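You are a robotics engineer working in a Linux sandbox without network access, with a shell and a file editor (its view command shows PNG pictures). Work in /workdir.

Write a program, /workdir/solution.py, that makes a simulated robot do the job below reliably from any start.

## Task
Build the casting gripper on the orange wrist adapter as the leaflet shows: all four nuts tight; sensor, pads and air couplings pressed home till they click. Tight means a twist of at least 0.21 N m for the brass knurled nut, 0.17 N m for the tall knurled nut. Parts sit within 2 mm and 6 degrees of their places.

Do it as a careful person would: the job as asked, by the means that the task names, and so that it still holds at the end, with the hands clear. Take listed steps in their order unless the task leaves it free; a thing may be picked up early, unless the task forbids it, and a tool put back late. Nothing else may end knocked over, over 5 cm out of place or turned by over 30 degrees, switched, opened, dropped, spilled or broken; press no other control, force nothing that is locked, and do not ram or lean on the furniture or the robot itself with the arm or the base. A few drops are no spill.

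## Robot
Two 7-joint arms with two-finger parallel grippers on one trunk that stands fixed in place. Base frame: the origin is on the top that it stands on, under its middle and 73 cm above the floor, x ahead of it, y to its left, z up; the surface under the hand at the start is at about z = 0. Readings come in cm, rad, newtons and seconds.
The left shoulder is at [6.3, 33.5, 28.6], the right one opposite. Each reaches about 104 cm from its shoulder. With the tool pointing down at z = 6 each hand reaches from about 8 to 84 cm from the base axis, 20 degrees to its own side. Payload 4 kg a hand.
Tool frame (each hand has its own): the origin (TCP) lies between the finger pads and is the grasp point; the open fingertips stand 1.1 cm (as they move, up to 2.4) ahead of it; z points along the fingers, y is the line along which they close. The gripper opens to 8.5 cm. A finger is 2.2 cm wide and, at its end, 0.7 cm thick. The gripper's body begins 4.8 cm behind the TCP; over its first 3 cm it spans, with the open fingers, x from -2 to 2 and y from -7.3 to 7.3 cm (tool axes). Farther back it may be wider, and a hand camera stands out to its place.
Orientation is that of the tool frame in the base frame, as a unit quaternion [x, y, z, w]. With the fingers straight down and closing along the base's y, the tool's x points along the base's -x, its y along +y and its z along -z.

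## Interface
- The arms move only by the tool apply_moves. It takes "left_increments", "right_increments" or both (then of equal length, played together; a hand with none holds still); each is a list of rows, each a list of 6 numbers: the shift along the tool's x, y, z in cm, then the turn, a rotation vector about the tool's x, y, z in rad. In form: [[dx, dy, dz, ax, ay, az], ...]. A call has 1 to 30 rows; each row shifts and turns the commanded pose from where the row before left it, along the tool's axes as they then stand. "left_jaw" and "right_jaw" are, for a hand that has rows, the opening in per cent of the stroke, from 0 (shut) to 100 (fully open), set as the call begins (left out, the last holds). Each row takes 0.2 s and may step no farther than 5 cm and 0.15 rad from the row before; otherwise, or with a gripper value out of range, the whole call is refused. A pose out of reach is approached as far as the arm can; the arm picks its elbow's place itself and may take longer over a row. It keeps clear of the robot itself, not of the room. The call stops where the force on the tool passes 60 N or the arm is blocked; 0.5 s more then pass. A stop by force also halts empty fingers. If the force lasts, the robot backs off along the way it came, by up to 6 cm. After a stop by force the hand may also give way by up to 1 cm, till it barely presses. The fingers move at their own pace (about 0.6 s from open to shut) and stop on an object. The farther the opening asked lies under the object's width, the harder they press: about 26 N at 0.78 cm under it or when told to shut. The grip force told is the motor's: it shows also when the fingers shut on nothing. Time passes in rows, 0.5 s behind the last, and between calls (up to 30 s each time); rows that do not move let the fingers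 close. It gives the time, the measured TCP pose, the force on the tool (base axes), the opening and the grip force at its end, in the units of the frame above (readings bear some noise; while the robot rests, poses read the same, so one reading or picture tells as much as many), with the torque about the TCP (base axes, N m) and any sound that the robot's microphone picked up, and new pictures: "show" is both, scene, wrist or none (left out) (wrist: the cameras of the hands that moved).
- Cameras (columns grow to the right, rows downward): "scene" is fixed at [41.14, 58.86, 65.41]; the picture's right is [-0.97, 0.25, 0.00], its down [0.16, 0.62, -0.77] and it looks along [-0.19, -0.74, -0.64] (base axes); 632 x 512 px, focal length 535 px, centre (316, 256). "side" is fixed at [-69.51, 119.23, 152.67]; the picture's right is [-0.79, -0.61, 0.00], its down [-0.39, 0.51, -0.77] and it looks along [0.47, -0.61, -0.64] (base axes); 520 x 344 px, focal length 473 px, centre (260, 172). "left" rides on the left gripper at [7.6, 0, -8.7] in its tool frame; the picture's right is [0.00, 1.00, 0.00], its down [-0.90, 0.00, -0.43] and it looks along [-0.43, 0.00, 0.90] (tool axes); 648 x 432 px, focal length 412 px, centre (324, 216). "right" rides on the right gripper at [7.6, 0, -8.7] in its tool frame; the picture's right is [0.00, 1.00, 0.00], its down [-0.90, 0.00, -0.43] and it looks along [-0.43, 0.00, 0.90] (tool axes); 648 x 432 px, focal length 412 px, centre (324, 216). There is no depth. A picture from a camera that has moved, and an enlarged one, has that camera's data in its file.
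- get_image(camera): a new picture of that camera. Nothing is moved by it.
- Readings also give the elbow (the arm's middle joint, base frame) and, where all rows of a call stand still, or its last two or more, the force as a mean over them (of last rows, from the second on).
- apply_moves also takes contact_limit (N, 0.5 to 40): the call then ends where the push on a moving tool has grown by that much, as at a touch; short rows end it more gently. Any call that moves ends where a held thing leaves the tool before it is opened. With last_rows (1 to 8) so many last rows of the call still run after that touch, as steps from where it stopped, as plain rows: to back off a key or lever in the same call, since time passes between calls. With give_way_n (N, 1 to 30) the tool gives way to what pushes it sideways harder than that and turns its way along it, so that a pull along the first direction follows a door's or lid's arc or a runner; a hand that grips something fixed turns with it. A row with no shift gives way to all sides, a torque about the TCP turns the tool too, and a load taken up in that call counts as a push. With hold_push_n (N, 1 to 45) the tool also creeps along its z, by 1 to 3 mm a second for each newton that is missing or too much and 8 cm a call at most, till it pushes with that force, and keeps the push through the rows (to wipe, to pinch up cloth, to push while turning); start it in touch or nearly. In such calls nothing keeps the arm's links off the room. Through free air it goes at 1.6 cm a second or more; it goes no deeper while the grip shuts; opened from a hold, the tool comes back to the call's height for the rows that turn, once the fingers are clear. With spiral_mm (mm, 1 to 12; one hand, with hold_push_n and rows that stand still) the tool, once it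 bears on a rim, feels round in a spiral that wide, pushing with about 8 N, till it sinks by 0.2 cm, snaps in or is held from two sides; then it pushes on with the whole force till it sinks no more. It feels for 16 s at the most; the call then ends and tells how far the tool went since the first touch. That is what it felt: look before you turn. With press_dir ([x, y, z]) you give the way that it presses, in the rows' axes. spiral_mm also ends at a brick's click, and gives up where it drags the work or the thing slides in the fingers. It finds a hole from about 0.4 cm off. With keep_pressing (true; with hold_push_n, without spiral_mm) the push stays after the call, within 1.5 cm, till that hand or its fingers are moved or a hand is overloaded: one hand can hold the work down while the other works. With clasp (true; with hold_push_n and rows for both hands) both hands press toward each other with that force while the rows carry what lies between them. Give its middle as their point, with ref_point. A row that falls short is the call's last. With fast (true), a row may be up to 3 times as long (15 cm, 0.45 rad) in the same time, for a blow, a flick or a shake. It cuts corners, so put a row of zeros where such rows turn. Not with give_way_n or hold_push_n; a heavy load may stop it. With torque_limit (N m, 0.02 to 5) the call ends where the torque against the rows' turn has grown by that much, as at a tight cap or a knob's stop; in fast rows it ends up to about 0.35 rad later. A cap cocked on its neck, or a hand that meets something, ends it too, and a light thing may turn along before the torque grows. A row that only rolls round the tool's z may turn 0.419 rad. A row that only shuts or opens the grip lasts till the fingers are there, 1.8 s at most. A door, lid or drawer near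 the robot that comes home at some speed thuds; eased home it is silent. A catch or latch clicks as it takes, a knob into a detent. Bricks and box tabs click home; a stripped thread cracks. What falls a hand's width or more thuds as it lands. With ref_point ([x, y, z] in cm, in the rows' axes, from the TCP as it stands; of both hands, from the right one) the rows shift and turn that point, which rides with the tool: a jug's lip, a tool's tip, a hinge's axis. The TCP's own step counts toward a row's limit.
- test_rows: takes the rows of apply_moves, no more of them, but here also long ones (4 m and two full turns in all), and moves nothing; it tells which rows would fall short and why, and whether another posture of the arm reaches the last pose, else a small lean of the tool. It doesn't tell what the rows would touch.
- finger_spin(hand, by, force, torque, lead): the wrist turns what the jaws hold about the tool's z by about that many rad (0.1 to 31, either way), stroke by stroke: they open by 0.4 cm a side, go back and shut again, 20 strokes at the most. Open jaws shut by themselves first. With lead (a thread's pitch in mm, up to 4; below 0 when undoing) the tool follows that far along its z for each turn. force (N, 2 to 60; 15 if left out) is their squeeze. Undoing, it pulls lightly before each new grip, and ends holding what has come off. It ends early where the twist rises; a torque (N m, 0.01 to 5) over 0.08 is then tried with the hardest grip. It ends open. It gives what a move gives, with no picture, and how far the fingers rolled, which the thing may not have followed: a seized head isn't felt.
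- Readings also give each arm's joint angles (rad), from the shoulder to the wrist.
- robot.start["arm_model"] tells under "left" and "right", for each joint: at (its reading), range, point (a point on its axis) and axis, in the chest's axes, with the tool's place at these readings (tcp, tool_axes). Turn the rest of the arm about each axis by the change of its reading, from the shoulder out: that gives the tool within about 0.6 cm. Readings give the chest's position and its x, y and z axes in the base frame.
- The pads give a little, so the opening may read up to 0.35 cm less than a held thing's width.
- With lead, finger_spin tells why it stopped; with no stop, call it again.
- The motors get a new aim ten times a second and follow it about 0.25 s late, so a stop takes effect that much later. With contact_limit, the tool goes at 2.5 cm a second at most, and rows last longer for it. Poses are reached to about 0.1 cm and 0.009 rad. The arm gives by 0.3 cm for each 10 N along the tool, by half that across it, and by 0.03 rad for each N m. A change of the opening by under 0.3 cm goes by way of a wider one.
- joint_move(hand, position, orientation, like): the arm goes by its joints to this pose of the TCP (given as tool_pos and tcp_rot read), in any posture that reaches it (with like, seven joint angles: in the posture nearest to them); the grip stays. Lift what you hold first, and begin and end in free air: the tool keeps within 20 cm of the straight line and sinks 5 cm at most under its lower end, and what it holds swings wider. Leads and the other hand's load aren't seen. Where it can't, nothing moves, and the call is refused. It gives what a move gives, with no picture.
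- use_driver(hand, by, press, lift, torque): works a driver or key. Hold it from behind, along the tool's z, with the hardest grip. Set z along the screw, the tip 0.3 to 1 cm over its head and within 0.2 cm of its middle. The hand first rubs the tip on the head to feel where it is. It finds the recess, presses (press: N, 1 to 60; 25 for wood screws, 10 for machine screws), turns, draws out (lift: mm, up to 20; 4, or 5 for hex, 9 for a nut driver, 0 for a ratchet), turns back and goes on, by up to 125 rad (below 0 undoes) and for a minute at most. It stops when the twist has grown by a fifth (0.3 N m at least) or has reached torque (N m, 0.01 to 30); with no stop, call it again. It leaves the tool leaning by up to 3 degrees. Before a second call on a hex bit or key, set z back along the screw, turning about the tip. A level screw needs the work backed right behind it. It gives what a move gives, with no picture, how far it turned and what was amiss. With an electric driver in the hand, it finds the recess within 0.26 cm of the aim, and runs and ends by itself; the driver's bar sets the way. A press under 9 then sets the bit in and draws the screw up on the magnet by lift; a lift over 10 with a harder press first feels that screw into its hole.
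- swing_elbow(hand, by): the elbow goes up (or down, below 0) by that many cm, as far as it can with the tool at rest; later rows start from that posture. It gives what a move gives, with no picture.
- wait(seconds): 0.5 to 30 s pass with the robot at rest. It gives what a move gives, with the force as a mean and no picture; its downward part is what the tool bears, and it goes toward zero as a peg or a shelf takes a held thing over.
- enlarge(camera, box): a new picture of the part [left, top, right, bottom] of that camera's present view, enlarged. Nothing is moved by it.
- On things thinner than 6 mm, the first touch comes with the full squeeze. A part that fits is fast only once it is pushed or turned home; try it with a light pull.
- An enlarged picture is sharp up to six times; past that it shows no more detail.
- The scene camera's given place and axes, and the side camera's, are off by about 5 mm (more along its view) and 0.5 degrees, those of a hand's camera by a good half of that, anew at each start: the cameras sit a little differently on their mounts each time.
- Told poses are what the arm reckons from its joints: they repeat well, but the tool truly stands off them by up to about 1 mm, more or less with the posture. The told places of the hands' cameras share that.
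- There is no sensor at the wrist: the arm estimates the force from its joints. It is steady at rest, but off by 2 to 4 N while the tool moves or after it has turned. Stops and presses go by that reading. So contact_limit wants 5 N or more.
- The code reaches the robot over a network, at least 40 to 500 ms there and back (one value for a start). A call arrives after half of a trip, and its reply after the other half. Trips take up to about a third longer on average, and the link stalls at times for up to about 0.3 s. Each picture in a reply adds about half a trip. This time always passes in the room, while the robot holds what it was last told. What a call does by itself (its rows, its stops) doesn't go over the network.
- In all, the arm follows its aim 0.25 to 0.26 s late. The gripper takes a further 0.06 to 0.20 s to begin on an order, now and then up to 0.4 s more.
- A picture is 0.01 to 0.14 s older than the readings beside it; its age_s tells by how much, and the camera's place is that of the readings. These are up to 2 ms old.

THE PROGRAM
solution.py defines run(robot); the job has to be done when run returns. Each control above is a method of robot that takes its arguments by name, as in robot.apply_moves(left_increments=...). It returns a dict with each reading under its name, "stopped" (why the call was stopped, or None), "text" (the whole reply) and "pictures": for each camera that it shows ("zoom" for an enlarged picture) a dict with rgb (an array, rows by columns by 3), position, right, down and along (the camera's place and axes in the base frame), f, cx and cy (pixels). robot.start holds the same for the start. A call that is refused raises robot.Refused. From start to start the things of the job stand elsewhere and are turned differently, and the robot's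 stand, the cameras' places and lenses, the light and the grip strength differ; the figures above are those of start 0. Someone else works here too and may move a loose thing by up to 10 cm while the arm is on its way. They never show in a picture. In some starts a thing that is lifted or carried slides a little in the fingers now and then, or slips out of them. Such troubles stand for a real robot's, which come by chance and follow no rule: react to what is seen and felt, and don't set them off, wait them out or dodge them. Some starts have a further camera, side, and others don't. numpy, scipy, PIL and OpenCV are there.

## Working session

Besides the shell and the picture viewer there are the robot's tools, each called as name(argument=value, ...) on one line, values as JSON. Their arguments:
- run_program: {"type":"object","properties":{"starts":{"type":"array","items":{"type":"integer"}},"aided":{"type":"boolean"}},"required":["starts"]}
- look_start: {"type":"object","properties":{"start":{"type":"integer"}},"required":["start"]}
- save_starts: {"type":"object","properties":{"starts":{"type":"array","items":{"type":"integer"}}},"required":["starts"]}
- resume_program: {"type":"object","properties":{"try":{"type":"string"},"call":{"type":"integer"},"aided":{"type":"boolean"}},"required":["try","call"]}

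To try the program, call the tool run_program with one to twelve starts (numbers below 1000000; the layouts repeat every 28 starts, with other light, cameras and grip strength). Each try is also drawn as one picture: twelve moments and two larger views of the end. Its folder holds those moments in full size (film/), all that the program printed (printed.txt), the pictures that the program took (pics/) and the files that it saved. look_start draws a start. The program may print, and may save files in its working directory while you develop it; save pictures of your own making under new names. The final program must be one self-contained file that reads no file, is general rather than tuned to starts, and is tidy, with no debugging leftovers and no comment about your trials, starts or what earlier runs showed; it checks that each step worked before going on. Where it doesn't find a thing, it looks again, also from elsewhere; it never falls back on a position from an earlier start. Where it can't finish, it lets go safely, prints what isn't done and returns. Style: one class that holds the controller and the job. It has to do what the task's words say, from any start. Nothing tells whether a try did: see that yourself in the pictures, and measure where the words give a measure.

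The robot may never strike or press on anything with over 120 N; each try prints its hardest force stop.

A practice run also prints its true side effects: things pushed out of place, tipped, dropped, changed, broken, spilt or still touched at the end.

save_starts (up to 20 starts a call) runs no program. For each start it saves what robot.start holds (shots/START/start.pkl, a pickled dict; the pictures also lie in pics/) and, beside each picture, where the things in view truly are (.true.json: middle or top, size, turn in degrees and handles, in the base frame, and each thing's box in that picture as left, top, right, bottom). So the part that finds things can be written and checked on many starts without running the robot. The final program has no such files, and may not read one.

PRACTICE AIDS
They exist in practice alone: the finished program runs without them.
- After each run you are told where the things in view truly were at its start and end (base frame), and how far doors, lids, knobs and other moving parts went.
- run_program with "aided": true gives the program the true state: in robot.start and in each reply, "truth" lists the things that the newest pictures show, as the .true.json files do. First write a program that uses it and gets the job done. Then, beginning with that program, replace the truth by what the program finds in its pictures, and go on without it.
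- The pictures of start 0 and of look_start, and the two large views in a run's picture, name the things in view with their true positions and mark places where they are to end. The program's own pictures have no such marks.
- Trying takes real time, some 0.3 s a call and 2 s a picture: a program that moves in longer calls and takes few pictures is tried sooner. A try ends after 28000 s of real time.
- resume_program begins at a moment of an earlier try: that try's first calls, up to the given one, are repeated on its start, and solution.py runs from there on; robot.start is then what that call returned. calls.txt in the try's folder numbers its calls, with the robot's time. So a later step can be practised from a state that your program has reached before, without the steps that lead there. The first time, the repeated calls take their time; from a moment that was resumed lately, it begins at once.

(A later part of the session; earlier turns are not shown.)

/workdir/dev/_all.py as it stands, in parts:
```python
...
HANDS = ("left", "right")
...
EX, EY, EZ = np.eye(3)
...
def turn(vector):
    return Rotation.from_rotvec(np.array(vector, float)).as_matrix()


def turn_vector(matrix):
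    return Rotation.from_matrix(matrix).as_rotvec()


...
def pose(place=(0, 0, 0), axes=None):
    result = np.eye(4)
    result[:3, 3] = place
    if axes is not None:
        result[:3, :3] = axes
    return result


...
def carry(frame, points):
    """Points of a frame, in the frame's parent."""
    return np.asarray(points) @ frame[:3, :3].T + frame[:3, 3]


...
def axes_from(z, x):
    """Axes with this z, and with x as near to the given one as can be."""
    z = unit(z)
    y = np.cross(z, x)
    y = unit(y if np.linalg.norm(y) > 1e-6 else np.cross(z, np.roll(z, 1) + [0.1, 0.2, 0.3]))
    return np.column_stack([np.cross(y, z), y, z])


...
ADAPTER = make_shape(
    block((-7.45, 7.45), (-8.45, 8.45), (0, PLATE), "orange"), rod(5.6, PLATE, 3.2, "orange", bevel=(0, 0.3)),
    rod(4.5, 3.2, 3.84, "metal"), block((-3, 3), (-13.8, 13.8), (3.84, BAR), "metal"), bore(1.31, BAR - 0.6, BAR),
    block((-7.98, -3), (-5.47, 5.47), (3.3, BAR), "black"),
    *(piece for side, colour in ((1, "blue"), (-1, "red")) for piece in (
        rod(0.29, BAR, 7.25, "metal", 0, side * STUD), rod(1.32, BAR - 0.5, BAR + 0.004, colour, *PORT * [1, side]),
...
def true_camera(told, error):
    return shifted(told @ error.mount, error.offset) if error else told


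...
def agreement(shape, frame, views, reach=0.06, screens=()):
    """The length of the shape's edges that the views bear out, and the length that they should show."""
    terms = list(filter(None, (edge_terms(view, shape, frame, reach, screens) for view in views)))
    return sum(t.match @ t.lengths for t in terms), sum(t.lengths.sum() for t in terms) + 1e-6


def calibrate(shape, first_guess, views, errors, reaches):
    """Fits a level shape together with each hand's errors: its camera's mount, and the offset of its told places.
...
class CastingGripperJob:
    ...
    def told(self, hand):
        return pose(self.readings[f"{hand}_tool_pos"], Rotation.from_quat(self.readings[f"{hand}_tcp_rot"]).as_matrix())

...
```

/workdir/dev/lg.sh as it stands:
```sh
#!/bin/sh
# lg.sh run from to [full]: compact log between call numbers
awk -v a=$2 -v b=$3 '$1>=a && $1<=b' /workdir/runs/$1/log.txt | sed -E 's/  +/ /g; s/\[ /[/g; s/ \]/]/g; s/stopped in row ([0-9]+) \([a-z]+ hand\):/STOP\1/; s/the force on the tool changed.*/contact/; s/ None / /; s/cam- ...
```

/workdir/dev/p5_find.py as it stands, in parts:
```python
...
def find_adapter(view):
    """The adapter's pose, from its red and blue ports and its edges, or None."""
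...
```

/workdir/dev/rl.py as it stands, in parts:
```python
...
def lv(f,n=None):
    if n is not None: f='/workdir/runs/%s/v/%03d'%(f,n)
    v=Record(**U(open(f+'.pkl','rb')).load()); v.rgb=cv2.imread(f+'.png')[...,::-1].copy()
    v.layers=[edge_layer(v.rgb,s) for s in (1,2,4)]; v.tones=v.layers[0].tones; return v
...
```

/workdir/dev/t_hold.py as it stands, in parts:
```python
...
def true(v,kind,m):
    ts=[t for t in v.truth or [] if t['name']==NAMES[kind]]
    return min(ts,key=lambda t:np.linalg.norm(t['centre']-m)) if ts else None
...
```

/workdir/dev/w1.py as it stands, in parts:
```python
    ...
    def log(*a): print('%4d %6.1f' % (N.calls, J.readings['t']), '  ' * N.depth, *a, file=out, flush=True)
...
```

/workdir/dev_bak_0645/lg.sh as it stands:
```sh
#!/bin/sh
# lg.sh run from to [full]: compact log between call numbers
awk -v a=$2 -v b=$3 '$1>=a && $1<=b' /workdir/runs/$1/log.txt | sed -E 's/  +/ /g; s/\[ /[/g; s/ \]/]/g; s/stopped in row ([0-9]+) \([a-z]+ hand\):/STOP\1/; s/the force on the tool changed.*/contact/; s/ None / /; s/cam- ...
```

```bash
cd /workdir; cat dev/p3_vision.py | sed -n 1,200p; cat dev/rl.py; sed -n 1,200p dev/t_cal.py
```

```text
# ---------------------------------------------------------------- pictures

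OPPONENT = np.array([[0.333, 0.333, 0.333], [0.7, -0.7, 0.0], [0.4, 0.4, -0.8]], np.float32)


def true_camera(told, error):
    return shifted(told @ error.mount, error.offset) if error else told


def faintness(power):
    """How faint an edge may be and still stand out from the grain."""
    return max(0.009, 2.5 * float(np.sqrt(np.median(power))))


def edge_layer(rgb, scale):
    """A picture with fewer pixels: its tones and its edges, as strength and doubled direction."""
    rgb = cv2.resize(rgb.astype(np.float32), None, fx=1 / scale, fy=1 / scale, interpolation=cv2.INTER_AREA)
    tones = np.log(cv2.GaussianBlur(rgb, (0, 0), 0.8) + 25) @ OPPONENT.T
    gx, gy = (cv2.Sobel(tones, cv2.CV_32F, *order, scale=1 / 8) for order in ((1, 0), (0, 1)))
    edges = cv2.GaussianBlur(np.dstack([(gx * gx - gy * gy).sum(axis=2), 2 * (gx * gy).sum(axis=2)]), (0, 0), 0.6)
    power = np.linalg.norm(edges, axis=2)
    return Record(scale=scale, tones=tones, edges=edges, power=power, faint=faintness(power))


def layer_for(view, pixels):
    """The coarsest layer whose pixels span no more than so many of the view's."""
    return view.layers[int(np.clip(np.log2(pixels), 0, len(view.layers) - 1))]


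def make_view(picture, hand=None, error=None):
    told = pose(picture["position"], np.column_stack([picture[k] for k in ("right", "down", "along")]))
    told[:3, :3] = turn(turn_vector(told[:3, :3]))
    view = Record(rgb=picture["rgb"], told=told, camera=true_camera(told, error), hand=hand, screens=[], f=picture["f"],
                  doubt=0.0, centre=np.array([picture["cx"], picture["cy"]]) - 0.5, size=np.array(picture["rgb"].shape[1::-1]))
    view.layers = [edge_layer(view.rgb, scale) for scale in (1, 2, 4)]
    view.tones = view.layers[0].tones
    return view


def project(view, points):
    seen = local(view.camera, points)
    depth = np.maximum(seen[..., 2], 0.5)
    return seen[..., :2] / depth[..., None] * view.f + view.centre, depth


def in_picture(view, pixels, border=2):
    return np.all((pixels > border) & (pixels < view.size - 1 - border), axis=-1)


def sight(view, pixels):
    pixels = np.asarray(pixels, float)
    rays = np.concatenate([(pixels - view.centre) / view.f, np.ones(pixels.shape[:-1] + (1,))], axis=-1)
    return unit(rays @ view.camera[:3, :3].T)


def on_level(view, pixels, z):
    """Where the lines of sight through pixels meet the level z."""
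    rays, eye = sight(view, pixels), view.camera[:3, 3]
    return eye + rays * ((z - eye[2]) / np.minimum(rays[..., 2:], -1e-3))


def sample(image, pixels):
    grid = pixels.astype(np.float32).reshape(len(pixels), -1, 2)
    values = cv2.remap(image, grid, None, cv2.INTER_LINEAR)
    return values.reshape(pixels.shape[:-1] + image.shape[2:])


def drawn_edges(view, shape, frame, screens=()):
    """The shape's edges as the view shows them: points, pixels, normals in the picture, lengths in cm, depths."""
    points, ways, lengths = shown_edges(shape, frame, view.camera[:3, 3], [*view.screens, *screens])
    pixels, depth = project(view, points)
    run = (project(view, points + 0.01 * ways)[0] - pixels) * (100 * depth / view.f)[:, None]
    keep = in_picture(view, pixels) & (np.linalg.norm(run, axis=1) > 0.15)
    return Record(points=points[keep], pixels=pixels[keep], normals=unit(run[keep])[:, ::-1] * [1, -1],
                  lengths=(lengths * np.minimum(np.linalg.norm(run, axis=1), 1))[keep], depth=depth[keep])


def doubled(normals):
    return np.stack([normals[..., 0] ** 2 - normals[..., 1] ** 2, 2 * normals[..., 0] * normals[..., 1]], axis=-1)


def nearest_edges(view, drawn, reach):
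    """For each drawn point, how many pixels off the best edge within reach lies, and how clear it is (0 to 1)."""
    span = max(2.0, reach * view.f / np.median(drawn.depth))
    layer = layer_for(view, span / 2.5)
    span /= layer.scale
    steps = np.arange(-int(span) - 1, int(span) + 2)
    probes = (drawn.pixels[:, None] + 0.5) / layer.scale - 0.5 + steps[:, None] * drawn.normals[:, None]
    along = 1.5 * drawn.normals[:, None, ::-1] * [1, -1]
    field = sum(sample(layer.edges, probes + k * along) for k in (-1, 0, 1)) / 3
    power = np.sqrt(np.maximum(np.sum(field * doubled(drawn.normals)[:, None], axis=2), 0))
    before, peak, after = power[:, :-2], power[:, 1:-1], power[:, 2:]
    clear = peak ** 2 / (peak ** 2 + layer.faint ** 2) * ((peak >= before) & (peak > after))
    best = np.argmax(clear * peak ** 0.3 * np.exp(-(steps[1:-1] / span) ** 2), axis=1)
    before, peak, after, clear = (a[np.arange(len(best)), best] for a in (before, peak, after, clear))
    between = np.clip((after - before) / np.maximum(2 * (2 * peak - before - after), 1e-9), -0.5, 0.5)
    return (steps[1:-1][best] + between) * layer.scale, np.maximum(1.25 * clear - 0.25, 0)


def edge_terms(view, shape, frame, reach, screens=()):
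    """How far (cm) the picture's edges lie from the shape's, along which directions, and how much each counts."""
    drawn, reach = drawn_edges(view, shape, frame, screens), max(reach, view.doubt)
    if len(drawn.points) < 4:
        return None
    offsets, clear = nearest_edges(view, drawn, reach)
    slant = np.sum(drawn.normals * (drawn.pixels - view.centre), axis=1) / view.f
    drawn.across = np.column_stack([drawn.normals, -slant]) @ view.camera[:3, :3].T
    drawn.miss = offsets * drawn.depth / view.f
    drawn.scale = np.maximum(reach / 2, 0.8 * drawn.depth / view.f)
    drawn.match = clear / (1 + (drawn.miss / drawn.scale) ** 2) ** 2
    drawn.weight = drawn.match * drawn.lengths / drawn.scale ** 2
    return drawn


def moved(frame, change, about):
    return pose(about + change[:3], turn(change[3:])) @ shifted(frame, -about)


def best_motion(items, views, reaches, slack, screens=(), axes=np.eye(3)):
    """The motion that lays the items' edges on those in the views; slack is how far it may shift and turn, along axes."""
    basis = np.kron(np.eye(2), axes)
    hold = basis @ np.diag(1 / np.square(slack)) @ basis.T
    total, motion = np.zeros(6), np.eye(4)
    for reach in reaches:
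        now = [thing(item.shape, motion @ item.frame) for item in items]
        middle, normal, pull = middle_of(now[0]), hold.copy(), -hold @ total
        for view, item in itertools.product(views, now):
            terms = edge_terms(view, item.shape, item.frame, reach, [*screens, *(t for t in now if t is not item)])
            if terms:
                rates = np.hstack([terms.across, np.cross(terms.points - middle, terms.across)])
                normal += rates.T @ (rates * terms.weight[:, None])
                pull += rates.T @ (terms.miss * terms.weight)
        change = np.linalg.solve(normal, pull)
        motion, total = moved(motion, change, middle), total + change
    return motion


def fit(shape, frame, views, reaches, slack, screens=(), axes=np.eye(3)):
    return best_motion([thing(shape, frame)], views, reaches, slack, screens, axes) @ frame


def agreement(shape, frame, views, reach=0.06, screens=()):
    """The length of the shape's edges that the views bear out, and the length that they should show."""
    terms = list(filter(None, (edge_terms(view, shape, frame, reach, screens) for view in views)))
    return sum(t.match @ t.lengths for t in terms), sum(t.lengths.sum() for t in terms) + 1e-6


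def calibrate(shape, first_guess, views, errors, reaches):
    """Fits a level shape together with each hand's errors: its camera's mount, and the offset of its told places.

    Each view may also be a little off on its own, as the arm's true pose varies with its posture.
    """
    slack = [5, 5, 0.2] + ([0.25] * 3 + [0.007] * 3 + [0.1] * 3) * len(HANDS) + ([0.05] * 3 + [0.002] * 3) * len(views)
    hold, state, frame = np.diag(1 / np.square(slack)), np.zeros(len(slack)), first_guess
    of_hands, of_views = np.arange(3, 21).reshape(-1, 9), np.arange(21, len(slack)).reshape(-1, 6)
    for reach in reaches:
        normal, pull = hold.copy(), -hold @ state
        for view, own in zip(views, of_views):
            terms = edge_terms(view, shape, frame, reach)
            if terms:
                rates, across = np.zeros((len(terms.miss), len(state))), terms.across @ view.camera[:3, :3]
                rates[:, :3] = np.column_stack([terms.across[:, :2], np.cross(terms.points - frame[:3, 3], terms.across)[:, 2]])
                rates[:, own] = -np.hstack([across, np.cross(local(view.camera, terms.points), across)])
                rates[:, of_hands[HANDS.index(view.hand)]] = np.hstack([rates[:, own], -terms.across])
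                normal += rates.T @ (rates * terms.weight[:, None])
                pull += rates.T @ (terms.miss * terms.weight)
        state += np.linalg.solve(normal, pull)
        frame = moved(first_guess, np.array([*state[:2], 0, 0, 0, state[2]]), first_guess[:3, 3])
        for hand, values in zip(HANDS, state[of_hands]):
            errors[hand].mount, errors[hand].offset = pose(values[:3], turn(values[3:6])), values[6:]
        for view, values in zip(views, state[of_views]):
            view.camera = true_camera(view.told, errors[view.hand]) @ pose(values[:3], turn(values[3:]))
    return frame
# loads saved views and checkpoints of dev runs
import os; os.environ['OMP_NUM_THREADS']=os.environ['OPENBLAS_NUM_THREADS']='1'
import sys; sys.path.insert(0,'/workdir/dev')
from devlib import *
g=load(*'p0_head p1_shapes p2_parts p3_vision p4_space p5_find p5b_identify p5c_grasp p6_motion p7_survey p8_plan p9_job'.split()); globals().update(g)
class U(pickle.Unpickler):
    def persistent_load(s,k):
        if k=='robot': return None
        if isinstance(k,tuple): v=lv(k[1]); v.camera=np.array(k[2]); v.doubt=k[3]; return v
        return SHAPES[k[2:]] if k.startswith('S:') else g[k]
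def lv(f,n=None):
    if n is not None: f='/workdir/runs/%s/v/%03d'%(f,n)
    v=Record(**U(open(f+'.pkl','rb')).load()); v.rgb=cv2.imread(f+'.png')[...,::-1].copy()
    v.layers=[edge_layer(v.rgb,s) for s in (1,2,4)]; v.tones=v.layers[0].tones; return v
def ck(run,n):
    J=CastingGripperJob.__new__(CastingGripperJob); vars(J).update(U(open('/workdir/runs/%s/ck%04d.pkl'%(run,n),'rb')).load()); return J
def show(views,name,cols=2,scale=1,over=True):
    ims=[]
    for v in views:
        items=[(t.shape,t.frame) for t in v.things+[v.held]*bool(v.held)] if over else []
        im=overlay(g,v,items,scale); cv2.putText(im,os.path.basename(v.file),(5,18),0,.6,(255,255,0),2); ims.append(cv2.resize(im,(648*scale,432*scale)))
    while len(ims)%cols: ims.append(ims[0]*0)
    cv2.imwrite('/workdir/pics/'+name+'.png',np.vstack([np.hstack(ims[i:i+cols]) for i in range(0,len(ims),cols)])[...,::-1])
if __name__=='__main__':
    a=sys.argv; show([lv(a[1],int(n)) for n in a[3:]],a[2],cols=min(2,len(a)-3) if len(a)<9 else 3,over=not a[2].startswith('raw'))
from rl import *
import re,glob
from multiprocessing import Pool
np.set_printoptions(precision=2,suppress=True,linewidth=200)
old=dict(g); exec(open('/tmp/p3_old.py').read()[open('/tmp/p3_old.py').read().index('def calibrate('):],old)
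def one(run):
    L=open('/workdir/runs/%s/log.txt'%run).read(); a=L.index('> take_stock'); n=len(re.findall(r'look \w v',L[:a]))
    hov=[int(x) for x in re.findall(r'look \w v(\d+)[^\n]*\n[^\n]*in hand change[^\n]*\n[^\n]*seat motion',L)]
    out=run
    for f in (old['calibrate'],calibrate):
        V=[lv(run,k) for k in range(1,n+1)]; E={h:Record(mount=np.eye(4),offset=np.zeros(3)) for h in HANDS}
        fr=find_adapter(V[0]); fr=pose(fr[:3,3]*[1,1,0],axes_from(EZ,fr[:3,0]))
        fr=f(ADAPTER,fr,V,E,(0.8, 0.7, 0.6, 0.5, 0.4, 0.3, 0.3, 0.2, 0.2, 0.15, 0.1, 0.1, 0.07, 0.07))
        R=[];H=[]
        for k in hov:
            v=lv(run,k); v.camera=true_camera(v.told,E[v.hand]); sc=[t for t in v.things if t.kind in KINDS]+[v.held]
            R.append((fit(ADAPTER,fr,[v],(0.5,0.4,0.3,0.2,0.15,0.1,0.07),(0.3,0.3,0.05,0.002,0.002,0.005),sc)-fr)[:2,3])
            p=v.held; tool=shifted(v.told@inverse(CAMERA),E[v.hand].offset)
            m=fit(p.shape,tool@inverse(v.tool)@p.frame,[v],(0.3,0.2,0.12,0.08),(0.3,0.3,0.01,.01,.01,.01),axes=tool[:3,:3]); H.append(local(tool,carry(m,p.shape.middle))[1])
        out+='\n  ad %s yaw %.2f hover rms %s max %.2f  heldy %s | '%(fr[:2,3],np.degrees(fr[1,0]),np.sqrt(np.mean(np.square(R),0)),np.abs(R).max(),np.array([np.median(H),np.std(H)]))+' '.join('%s%s%s'%(e.mount[:3,3],(1000*turn_vector(e.mount[:3,:3])).round(),e.offset) for e in E.values())
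    return out
if __name__=='__main__':
    for o in Pool(2).map(one,[os.path.basename(r) for r in sorted(glob.glob('/workdir/runs/01[46]_*'))]): print(re.sub(' +',' ',o))
```

```bash
cd /workdir; python3 dev/rl.py 020_start147 cal147 1 2 3 4 12 13 2>&1 | tail -5; dev/lg.sh 020_start147 0 34 full | cut -c1-200
```

```text
 0 0.0 > set_posture left
 1 0.8 play l 1 {cl'20'} at [37. -6.74 37.65] err [0. -0.01 0.] [0 2 0] F [0 0 0] Tz 0.01 w 8.51 q [0.9 0.5 0. 1. -0. 1.7 2.2] 
 2 3.8 joint_move [0.9 -0. -0. 1.7 -0. 1.5 1.5] sag 0.0
 2 3.8 > set_posture right
 3 4.7 play r 1 {cl'20'} at [36.65 -46.66 36.05] err [-0.01 0. 0.01] [0 0 0] F [0 0 0] Tz -0.02 w 8.51 q [-0.1 0. 0.4 1.6 -0. 1.5 -2.7] 
 4 9.0 joint_move [-0.1 -0. 0.4 1.7 0. 1.5 -1.5] sag 0.0
 5 10.5 play r 3 8.50 at [34.98 -34.42 35.89] err [-0.02 0.07 0.02] [-10 -2 -4] F [3 0 -2] Tz 0.24 w 8.51 q [0.2 -0. 0. 1.8 0.2 1.5 -1.8] 
 6 10.5 look r v001 
 7 12.5 play r 5 8.50 at [34.49 -36.63 16.] err [-0.06 -0.02 0.02] [-2 3 0] F [2 -1 -2] Tz 0.44 w 8.51 q [-0.1 0.2 0.2 2.2 -0.2 0.8 -1.3] 
 8 12.5 look r v002 
 9 15.9 play r 12 8.50 at [33.14 -37.59 15.96] err [0.01 0.02 -0.02] [-1 -3 5] F [6 0 -2] Tz 0.49 w 8.51 q [-0.2 0.2 -0. 2.2 0. 0.8 -0.] 
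 10 15.9 look r v003 
 11 19.4 play r 12 8.50 at [34.13 -38.99 15.93] err [-0.01 0.03 -0.05] [-1 0 3] F [3 -2 -2] Tz 0.2 w 8.51 q [-0.3 0.2 -0.3 2.2 0.2 0.8 1.3] 
 12 19.4 look r v004 
 12 19.4 > make_way left [..]
 13 24.4 play l 20 at [34.69 41.9 31.59] err [0.03 0.02 0.01] [-4 -3 -1] F [0 0 -1] Tz -0.43 w 8.51 q [0.2 -0. 0.5 1.9 0. 1.3 -0.] 
 14 28.1 play r 11 8.50 at [28.3 1.5 34.87] err [0.09 -0.08 -0.01] [1 1 0] F [2 0 -1] Tz 0.48 w 8.51 q [0.3 0.2 -0.7 1.6 -0. 1.2 0.6] 
 15 28.1 look r v005 
 16 30.6 play r 4 8.50 at [28.3 -12.37 34.91] err [0.04 0.05 0.04] [1 1 2] F [4 0 0] Tz 0.61 w 8.51 q [0.1 -0.1 -0.4 1.8 -0.2 1.3 1.1] 
 17 30.6 look r v006 
 18 32.3 play r 4 8.50 at [28.22 -26.44 34.94] err [-0.08 -0.01 0.06] [1 -4 -2] F [4 0 0] Tz 0.44 w 8.51 q [-0.1 -0.2 -0.1 1.9 -0.2 1.4 1.6] 
 19 32.3 look r v007 
 20 34.1 play r 4 8.50 at [28.31 -40.43 34.85] err [-0.04 -0.01 -0.02] [0 -2 -5] F [3 -1 -1] Tz 0.43 w 8.51 q [-0.2 -0.1 0.3 1.9 -0.1 1.5 2.1] 
 21 34.1 look r v008 
 22 35.9 play r 4 8.50 at [28.31 -54.42 34.84] err [-0.07 0. -0.03] [-3 0 0] F [3 0 0] Tz 0.51 w 8.51 q [-0.4 0.1 0.5 1.6 -0.2 1.6 2.5] 
 23 35.9 look r v009 
 24 37.7 play r 4 8.50 at [28.38 -68.41 34.84] err [-0.05 0.02 -0.03] [1 5 -4] F [3 0 0] Tz 0.58 w 8.51 q [-0.8 0.4 0.5 1.3 -0.3 1.7 2.8] 
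 25 37.7 look r v010 
 26 39.6 play r 4 8.50 at [28.48 -82.34 34.85] err [0.01 0.09 -0.02] [0 3 0] F [3 0 -1] Tz 0.43 w 8.51 q [-1.1 0.8 0.4 0.6 -0.3 2. 2.9] 
 27 39.6 look r v011 
 28 46.4 play l 25 8.50 at [40.06 -32.24 12.66] err [0.08 0.08 0.] [-2 -1 0] F [-2 0 -2] Tz 0.06 w 8.51 q [0.8 1.2 -0.2 0.5 -0.5 1.4 1.6] 
 29 46.4 look l v012 
 30 50.3 play l 10 8.50 at [32.7 -33.69 15.02] err [-0.03 0.09 -0.12] [-4 -2 0] F [-1 -1 -4] Tz -0.22 w 8.51 q [1.3 1. 0.3 0.8 -0.3 1.2 0.1] 
 31 50.3 look l v013 
 31 50.3 > make_way right [..]
 32 54.6 play r 12 at [13.29 -51.57 38.58] err [0.02 0.06 0.] [-6 2 -2] F [6 0 -3] Tz 0.61 w 8.51 q [-0.8 -0.3 0.3 1.8 0.1 1.6 1.] 
 33 56.6 play l 6 8.50 at [30.28 -36.04 15.03] err [-0.06 0.07 -0.11] [1 4 0] F [0 1 -3] Tz -0.4 w 8.51 q [1.4 1.1 0.5 0.5 -0.3 1.4 -0.8] 
 34 56.6 look l v014 
 34 56.6 > take_stock [14]
 34 56.6 > make_way left [..]
```

View /workdir/pics/cal147.png

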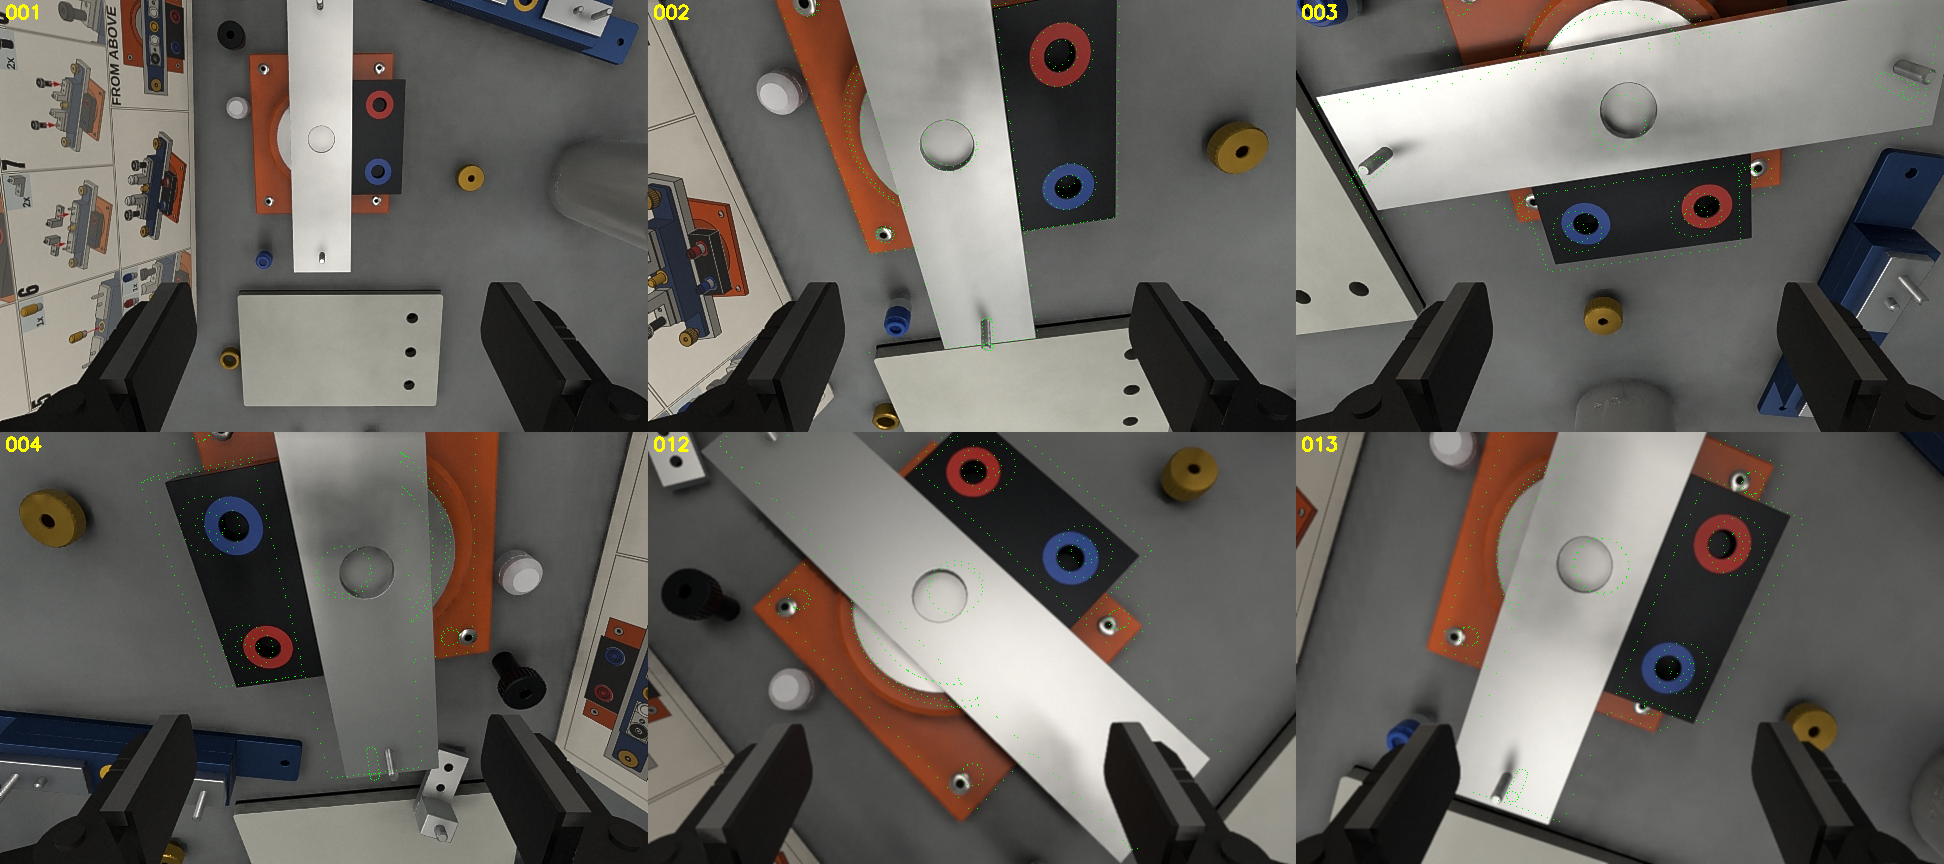

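```bash
cd /workdir; cat dev/p5_find.py | sed -n 1,70p; ls runs | tr '\n' ' '
cat > dev/t_cal.py <<'EOF'
from rl import *
import re,glob
from multiprocessing import Pool
np.set_printoptions(precision=2,suppress=True,linewidth=200)
R0=(0.8, 0.7, 0.6, 0.5, 0.4, 0.3, 0.3, 0.2, 0.2, 0.15, 0.1, 0.1, 0.07, 0.07)
def views(run):
    L=open('/workdir/runs/%s/log.txt'%run).read(); a=L.index('> take_stock'); n=len(re.findall(r'look \w v',L[:a]))
    return [lv(run,k) for k in range(1,n+1)]
def cal(V,R):
    E={h:Record(mount=np.eye(4),offset=np.zeros(3)) for h in HANDS}
    for v in V: v.camera=v.told.copy()
    fr=find_adapter(V[0]); fr=pose(fr[:3,3]*[1,1,0],axes_from(EZ,fr[:3,0]))
    fr=calibrate(ADAPTER,fr,V,E,R)
    ag=np.array([np.divide(*agreement(ADAPTER,fr,[v],0.07)) for v in V])
    return 'ad %s yaw %.2f '%(fr[:2,3],np.degrees(fr[1,0]))+' '.join('%s%s%s'%(e.mount[:3,3],(1000*turn_vector(e.mount[:3,:3])).round(),e.offset) for e in E.values())+' ag %s'%(100*ag).round()
def one(run):
    V=views(run)
    return run+''.join('\n  '+cal(V,R) for R in ([R0,(1.6,1.4,1.2,1.0)+R0] if '147' in run else [R0]))
if __name__=='__main__':
    for o in Pool(2).map(one,[os.path.basename(r) for r in sorted(glob.glob('/workdir/runs/01[6789]_*')+glob.glob('/workdir/runs/02*'))]): print(re.sub(' +',' ',o))
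EOF
cd dev; time python3 t_cal.py
```

```text
# ---------------------------------------------------------------- finding things

HUES = {"red": (10, 42), "orange": (42, 66), "brass": (66, 105), "blue": (-140, -90)}


def colour_mask(view, colour, least=0.3):
    tones = view.tones - np.median(view.tones[::4, ::4], axis=(0, 1))
    hue = np.degrees(np.arctan2(tones[..., 2], tones[..., 1]))
    return (hue > HUES[colour][0]) & (hue < HUES[colour][1]) & (np.hypot(tones[..., 1], tones[..., 2]) > least)


def orange_place(views):
    """The place on the table that most looks like the orange plate, or None."""
    grid = np.dstack(np.meshgrid(np.arange(10.0, 55), np.arange(-100.0, 100), [1.0], indexing="ij"))
    votes = sum(sample(colour_mask(view, "orange").astype(np.float32), project(view, grid)[0]) for view in views)
    votes = cv2.blur(np.minimum(votes, 2) ** 2, (17, 17))
    return grid.reshape(-1, 3)[votes.argmax()] if votes.max() > 0.1 else None


def blob_pixels(view, colour, least_area):
    _, _, stats, centres = cv2.connectedComponentsWithStats(colour_mask(view, colour).astype(np.uint8))
    return centres[1:][stats[1:, cv2.CC_STAT_AREA] >= least_area]


def find_adapter(view):
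    """The adapter's pose, from its red and blue ports and its edges, or None."""
    best = (0.3, None)
    reds, blues = (on_level(view, blob_pixels(view, colour, 40), BAR) for colour in ("red", "blue"))
    for red, blue in itertools.product(reds, blues):
        if abs(np.linalg.norm(blue - red) - 2 * PORT[1]) < 0.8:
            frame = pose((red + blue) / 2, axes_from(EZ, np.cross(blue - red, EZ))) @ pose((-PORT[0], 0, -BAR))
            frame = fit(ADAPTER, frame, [view], (0.8, 0.6, 0.4, 0.3, 0.2, 0.15), (1, 1, 0.5, 1e-3, 1e-3, 0.2))
            best = max(best, (np.divide(*agreement(ADAPTER, frame, [view], 0.2)), frame), key=lambda pair: pair[0])
    return best[1]


STATIONS = (-42, -28, -14, 0, 14, 28, 42)
CELL = 0.25
PLAN = np.dstack(np.meshgrid(np.arange(-34, 26, CELL), np.arange(-56, 56, CELL), [0.0], indexing="ij"))


def is_floor(solid):
    return solid.colour == "board" or solid is ADAPTER.solids[0]


def unexplained(view, things, on_top=False):
    """A mask of what the view shows beside the robot and the things. What a part may lie on hides only its edges."""
    mask = np.ones(view.rgb.shape[:2], np.uint8)
    for item in [*view.screens, *things]:
        bearing = [is_floor(solid) or (on_top and solid.colour in ("orange", "blue", "metal", "black")) for solid in item.shape.solids]
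        for solid in itertools.compress(item.shape.solids, np.logical_not(bearing)):
            pixels, depth = project(view, np.maximum(carry(item.frame, solid.rim), [-np.inf, -np.inf, 0]))
            if np.sum(depth > 1.5) > 2:
                cv2.fillConvexPoly(mask, cv2.convexHull(pixels[depth > 1.5].round().astype(np.int32)), 0)
        if any(bearing):
            drawn = drawn_edges(view, item.shape, item.frame)
            run = drawn.normals[:, ::-1] * [1, -1] * (0.6 * drawn.lengths * view.f / drawn.depth)[:, None]
            cv2.polylines(mask, list(np.stack([drawn.pixels - run, drawn.pixels + run], 1).round().astype(np.int32)), False, 0)
    pixels, depth = project(view, view.robot[:, :3])
    for pixel, radius in zip(pixels[depth > 8], (view.robot[:, 3] * view.f * np.linalg.norm(view.robot[:, :3] - view.camera[:3, 3], axis=1) / depth ** 2)[depth > 8]):
        cv2.circle(mask, pixel.round().astype(int).tolist(), int(radius), 0, -1)
    grow = int(2 + 0.15 * view.f / view.camera[2, 3])
    return cv2.erode(mask, cv2.getStructuringElement(cv2.MORPH_ELLIPSE, (2 * grow + 1,) * 2)).astype(np.float32)


def from_above(views, masks, images, points, blur):
    """What the images show at the points of a plan, averaged over the views where the masks allow."""
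    pixels = [project(view, points)[0] for view in views]
003_start0 004_start0 005_start0 006_start0 006_start1 006_start10 006_start11 006_start2 006_start3 006_start4 006_start5 006_start6 006_start7 006_start8 006_start9 007_start0 008_start12 008_start40 008_start68 008_start96 009_start114 009_start143 009_start56 009_start85 010_start60 010_start61 010_start62 010_start63 010_start64 010_start65 010_start66 010_start67 010_start68 010_start69 010_start70 010_start71 011_start72 011_start73 011_start74 011_start75 011_start76 011_start77 011_start78 011_start79 011_start80 011_start81 011_start82 011_start83 012_start11 012_start12 012_start21 012_start26 013_start11 013_start12 013_start21 013_start26 014_start28 014_start39 014_start49 014_start54 015_start28 015_start30 015_start43 015_start44 016_start28 016_start30 016_start43 016_start44 017_start103 017_start107 017_start108 017_start109 017_start113 017_start87 017_start88 017_start98 018_start0 019_start109 019_start113 019_start132 019_start87 020_start145 020_start146 020_start147 020_start149 multiprocessing.pool.RemoteTraceback: 
"""
Traceback (most recent call last):
  File "/workdir/dev/t_cal.py", line 17, in one
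    V=views(run)
  File "/workdir/dev/t_cal.py", line 7, in views
    L=open('/workdir/runs/%s/log.txt'%run).read(); a=L.index('> take_stock'); n=len(re.findall(r'look \w v',L[:a]))
      ~~~~^^^^^^^^^^^^^^^^^^^^^^^^^^^^^^^^
FileNotFoundError: [Errno 2] No such file or directory: '/workdir/runs/018_start0/log.txt'
"""

The above exception was the direct cause of the following exception:

Traceback (most recent call last):
  File "/workdir/dev/t_cal.py", line 20, in <module>
    for o in Pool(2).map(one,[os.path.basename(r) for r in sorted(glob.glob('/workdir/runs/01[6789]_*')+glob.glob('/workdir/runs/02*'))]): print(re.sub(' +',' ',o))
             ~~~~~~~~~~~^^^^^^^^^^^^^^^^^^^^^^^^^^^^^^^^^^^^^^^^^^^^^^^^^^^^^^^^^^^^^^^^^^^^^^^^^^^^^^^^^^^^^^^^^^^^^^^^^^^^^^^^^^^^^^^^^
FileNotFoundError: [Errno 2] No such file or directory: '/workdir/runs/018_start0/log.txt'

real	0m13.732s
user	0m24.369s
sys	0m0.452s
```

```bash
cd /workdir/dev; sed -i 's/01\[6789\]/01[679]/' t_cal.py; time python3 t_cal.py
```

```text
016_start28
 ad [ 35.87 -17.83] yaw -0.17 [ 0.21 -0.05 -0.44][2. 1. 3.][ 0.01 -0. 0.06] [-0. 0.28 0. ][3. 3. 3.][-0.01 0. 0.1 ] ag [65. 55. 67. 37. 29. 34. 32. 31. 26. 52. 63. 46. 0. 0.]
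016_start30
 ad [ 35.71 -47.95] yaw 0.00 [ 0.15 0.06 -0.01][ 2. -5. 0.][ 0.03 0.06 -0.02] [-0.18 -0.07 -0.14][-1. 0. 0.][-0.03 -0.06 0.03] ag [54. 49. 51. 53. 38. 38. 42. 48. 49. 0. 0. 60. 59. 44.]
016_start43
 ad [ 35.86 -52.96] yaw 0.01 [ 0.29 0.15 -0.3 ][ 4. 2. -1.][-0.01 -0.08 0.1 ] [-0.34 -0.01 -0.06][-2. -0. 2.][ 0.01 0.08 -0.02] ag [65. 60. 61. 59. 48. 45. 47. 55. 53. 0. 48. 64. 59. 51.]
016_start44
 ad [ 30.81 -48.04] yaw -0.01 [ 0.43 0.11 -0.12][ 6. -2. 7.][-0.04 0.05 -0.02] [-0.01 0.02 0.29][ 3. 3. -1.][ 0.04 -0.05 -0.06] ag [71. 68. 66. 66. 53. 52. 58. 67. 62. 0. 0. 71. 65. 62.]
017_start103
 ad [ 35.82 -48.01] yaw 0.03 [-0.24 -0.02 -0.37][-2. -3. 1.][-0.03 -0.02 0.08] [-0.14 -0.28 0.31][-4. 5. 4.][ 0.03 0.02 -0.07] ag [65. 59. 63. 58. 48. 45. 49. 55. 56. 0. 0. 73. 71. 61.]
017_start107
 ad [ 35.77 -53.01] yaw -0.03 [-0.17 0.09 0.04][ 2. -2. -3.][-0.07 -0.03 0.05] [-0.06 -0.16 0.21][1. 0. 4.][ 0.07 0.03 -0.06] ag [60. 55. 66. 65. 40. 45. 52. 56. 54. 51. 51. 66. 58. 55.]
017_start108
 ad [30.9 -3.06] yaw -0.09 [0.19 0.19 0.06][-2. -4. 4.][-0.1 -0.01 0.02] [-0.03 0.01 0.29][-1. -2. -4.][ 0.1 0.01 -0.07] ag [73. 66. 71. 68. 70. 62. 58. 49. 70. 72. 68. 62. 0. 0.]
017_start109
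 ad [30.75 7.03] yaw 0.44 [-0.19 0.04 -0.17][-8. -3. 2.][0.04 0.07 0.02] [0.23 0.13 0.41][ 0. -0. -4.][-0.04 -0.07 -0.04] ag [73. 67. 70. 67. 64. 61. 48. 65. 67. 64. 67. 16. 14. 21.]
017_start113
 ad [ 35.89 -27.96] yaw -0.04 [ 0.04 0.1 -0.22][-3. -2. -5.][ 0.02 -0.08 0.05] [-0.17 0.05 0.17][ 2. 2. -0.][-0.02 0.08 -0.03] ag [61. 64. 62. 57. 0. 66. 73. 71. 55. 61. 68. 64. 0. 0.]
017_start87
 ad [ 35.8 -17.97] yaw -0.22 [ 0.07 0.01 -0.11][-5. -4. -2.][ 0.09 -0.01 0.02] [ 0.03 -0.28 0.38][1. 1. 0.][-0.09 0.01 -0.07] ag [67. 70. 72. 59. 0. 0. 59. 52. 40. 44. 46. 46. 0. 0.]
017_start88
 ad [30.82 7. ] yaw 0.02 [-0.03 0.22 0.26][-1. 1. -5.][-0.1 0.05 -0.04] [-0.04 0. 0.17][-2. 4. -1.][ 0.1 -0.05 -0.04] ag [72. 62. 67. 67. 62. 58. 50. 66. 72. 64. 65. 57. 51. 47.]
017_start98
 ad [ 35.76 -17.93] yaw 0.01 [-0.13 -0.07 0.24][-2. -1. -2.][ 0.1 0.03 -0.05] [-0.16 0.1 0.28][-9. -2. 0.][-0.1 -0.03 -0.03] ag [71. 71. 69. 60. 0. 0. 68. 67. 60. 53. 59. 58. 0. 0.]
019_start109
 ad [30.8 7.02] yaw 0.08 [-0.15 -0. -0.16][-9. -8. 8.][0.02 0.06 0.03] [0.29 0.12 0.39][-0. -1. 1.][-0.02 -0.06 -0.05] ag [72. 66. 66. 65. 67. 57. 53. 50. 69. 72. 68. 67. 62. 0.]
019_start113
 ad [ 35.89 -27.96] yaw -0.04 [ 0.06 0.09 -0.22][-3. -1. -5.][ 0.01 -0.07 0.04] [-0.18 0.05 0.18][ 2. 2. -0.][-0.01 0.07 -0.03] ag [61. 62. 62. 58. 0. 66. 73. 68. 57. 60. 69. 65. 0. 0.]
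019_start132
 ad [ 35.79 -58.04] yaw -0.07 [ 0.11 -0.28 0.23][11. 1. 1.][-0.01 -0.09 -0.02] [-0.2 -0.06 0.08][2. 1. 2.][ 0.01 0.09 -0.02] ag [73. 63. 67. 68. 45. 53. 61. 65. 64. 97. 0. 57. 49. 49.]
019_start87
 ad [ 35.8 -17.97] yaw -0.19 [ 0.06 0.01 -0.12][-7. -3. -3.][ 0.08 -0.01 0.02] [ 0.01 -0.28 0.39][ 1. 2. -0.][-0.08 0.01 -0.07] ag [53. 60. 53. 42. 43. 47. 47. 0. 0. 71. 73. 58. 0. 0.]
020_start145
 ad [ 35.87 -58.01] yaw -0.03 [ 0.24 -0.17 -0.19][4. 0. 0.][-0.05 -0.02 0.05] [ 0.03 -0.32 0.28][-4. -2. -3.][ 0.05 0.02 -0.06] ag [50. 49. 50. 57. 38. 37. 40. 45. 53. 0. 0. 66. 67. 66.]
020_start146
 ad [ 35.83 -37.89] yaw 0.03 [ 0.16 0.03 -0.25][ 4. -6. 1.][ 0.05 -0.04 0.03] [-0.29 -0.04 0.07][1. 1. 2.][-0.05 0.04 -0.04] ag [76. 73. 74. 74. 53. 53. 59. 66. 64. 0. 0. 68. 72. 68.]
020_start147
 ad [ 35.53 -37.79] yaw 0.51 [0.39 0.26 0.15][ 5. -1. -1.][ 0.05 -0.11 -0.1 ] [-0.03 0.07 0.08][ 2. -1. -7.][-0.05 0.11 0.01] ag [77. 72. 47. 15. 18. 11. 14. 13. 17. 0. 0. 7. 68. 63.]
 ad [ 35.86 -37.91] yaw 0.05 [ 0.38 -0.07 0.16][ 6. -1. 6.][ 0.09 -0.01 -0.05] [-0.37 0. 0.05][ 2. -6. 0.][-0.09 0.01 -0.01] ag [78. 74. 74. 73. 44. 55. 64. 70. 65. 0. 0. 63. 69. 64.]
020_start149
 ad [30.73 17.08] yaw 0.00 [ 0. -0. -0.21][-4. 4. 1.][0.05 0.1 0.03] [-0.15 0.12 0.16][-4. -1. 7.][-0.05 -0.1 0.08] ag [56. 51. 54. 56. 30. 65. 60. 64. 64. 55. 61. 52. 51. 48.]
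real	0m15.603s
user	0m26.769s
sys	0m0.276s
```

```bash
cd /workdir/dev; cat > t_cal2.py <<'EOF'
from t_cal import *
LAD={'a':(1.6,1.4,1.2,1.0)+R0,'b':(2.4,2.0,1.6,1.4,1.2,1.0)+R0,'c':(1.2,1.2,1.0,1.0)+R0,'d':(1.6,1.6,1.4,1.4,1.2,1.2,1.0,1.0)+R0}
def two(run):
    V=views(run); rng=np.random.default_rng(len(run)+int(run.split('start')[1])); out=[]
    E0={h:Record(mount=np.eye(4),offset=np.zeros(3)) for h in HANDS}
    for v in V: v.camera=v.told.copy()
    fr=find_adapter(V[0]); fr0=calibrate(ADAPTER,pose(fr[:3,3]*[1,1,0],axes_from(EZ,fr[:3,0])),V,E0,LAD['a'])
    for v in V: v.true=true_camera(v.told,E0[v.hand])
    for trial in range(4):
        P={h:pose(rng.normal(0,.28,3),turn(rng.normal(0,.006,3))) for h in HANDS}; row=[]
        for name,R in [('0',R0)]+list(LAD.items()):
            for v in V: v.told=v.true@P[v.hand]; v.camera=v.told.copy()
            E={h:Record(mount=np.eye(4),offset=np.zeros(3)) for h in HANDS}
            fr=find_adapter(V[0])
            if fr is None: row.append(9); continue
            fr=calibrate(ADAPTER,pose(fr[:3,3]*[1,1,0],axes_from(EZ,fr[:3,0])),V,E,R)
            row.append(max(np.linalg.norm(carry(true_camera(v.told,E[v.hand]),20*EZ)-carry(v.true,20*EZ)) for v in V))
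        out.append(row)
    return run,np.array(out)
if __name__=='__main__':
    A=Pool(2).map(two,[os.path.basename(r) for r in sorted(glob.glob('/workdir/runs/01[67]_*')+glob.glob('/workdir/runs/02*'))])
    for run,a in A: print(run,*a)
    a=np.vstack([a for _,a in A]); print((a>.25).mean(0),np.median(a,0))
EOF
time python3 t_cal2.py
```

```text
016_start28 [0.37 0.04 0.04 0.04 0.04] [0.04 0.04 0.04 0.04 0.04] [0.51 0.02 0.02 0.02 0.02] [0.39 0.04 0.04 0.04 0.04]
016_start30 [0.02 0.02 0.02 0.02 0.02] [0.03 0.02 0.02 0.02 0.02] [0.02 0.02 0.02 0.02 0.02] [0.02 0.02 0.02 0.02 0.02]
016_start43 [0.04 0.05 0.05 0.05 0.05] [0.22 0.02 0.02 0.02 0.02] [0.45 0.06 0.06 0.06 0.06] [0.42 0.04 0.04 0.04 0.04]
016_start44 [0.9  0.31 0.02 0.66 0.02] [0.36 0.02 0.02 0.02 0.02] [0.98 0.03 0.03 0.18 0.03] [0.93 0.07 0.03 0.15 0.03]
017_start103 [0.15 0.02 0.02 0.02 0.02] [0.38 0.03 0.03 0.03 0.03] [0.02 0.02 0.02 0.02 0.02] [0.02 0.02 0.02 0.02 0.02]
017_start107 [0.04 0.04 0.04 0.04 0.04] [0.63 0.03 0.03 0.03 0.03] [0.06 0.06 0.06 0.06 0.06] [0.04 0.04 0.04 0.04 0.04]
017_start108 [0.05 0.02 0.02 0.02 0.02] [0.3  0.02 0.02 0.02 0.02] [0.01 0.01 0.01 0.01 0.01] [0.09 0.02 0.02 0.02 0.02]
017_start109 [0.03 0.03 0.03 0.03 0.03] [0.24 0.03 0.03 0.03 0.03] [0.01 0.01 0.01 0.01 0.01] [0.21 0.02 0.02 0.02 0.02]
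017_start113 [1.01 0.54 0.03 0.59 0.03] [0.01 0.01 0.01 0.01 0.01] [0.02 0.02 0.02 0.02 0.02] [0.6  0.02 0.02 0.02 0.02]
017_start87 [0.02 0.02 0.02 0.02 0.02] [0.03 0.03 0.03 0.03 0.03] [0.02 0.02 0.02 0.02 0.02] [0.02 0.02 0.02 0.02 0.02]
017_start88 [0.12 0.01 0.01 0.01 0.01] [0.02 0.02 0.02 0.02 0.02] [0.83 0.54 0.02 0.7  0.02] [0.02 0.02 0.02 0.02 0.02]
017_start98 [0.55 0.02 0.02 0.02 0.02] [0.01 0.01 0.01 0.01 0.01] [0.02 0.02 0.02 0.02 0.02] [0.02 0.02 0.02 0.02 0.02]
020_start145 [0.31 0.03 0.03 0.03 0.03] [0.55 0.07 0.07 0.07 0.07] [0.05 0.05 0.05 0.05 0.05] [0.05 0.05 0.05 0.05 0.05]
020_start146 [0.03 0.03 0.03 0.03 0.03] [0.28 0.02 0.02 0.02 0.02] [0.83 0.02 0.02 0.04 0.02] [0.05 0.03 0.03 0.03 0.03]
020_start147 [0.03 0.02 0.02 0.02 0.02] [0.03 0.03 0.03 0.03 0.03] [0.03 0.03 0.03 0.03 0.03] [0.31 0.03 0.03 0.03 0.03]
020_start149 [0.27 0.02 0.02 0.02 0.02] [0.28 0.02 0.02 0.02 0.02] [0.03 0.03 0.03 0.03 0.03] [0.56 0.03 0.03 0.03 0.03]
[0.38 0.05 0.   0.05 0.  ] [0.05 0.02 0.02 0.02 0.02]
real	3m29.497s
user	6m54.846s
sys	0m0.298s
```

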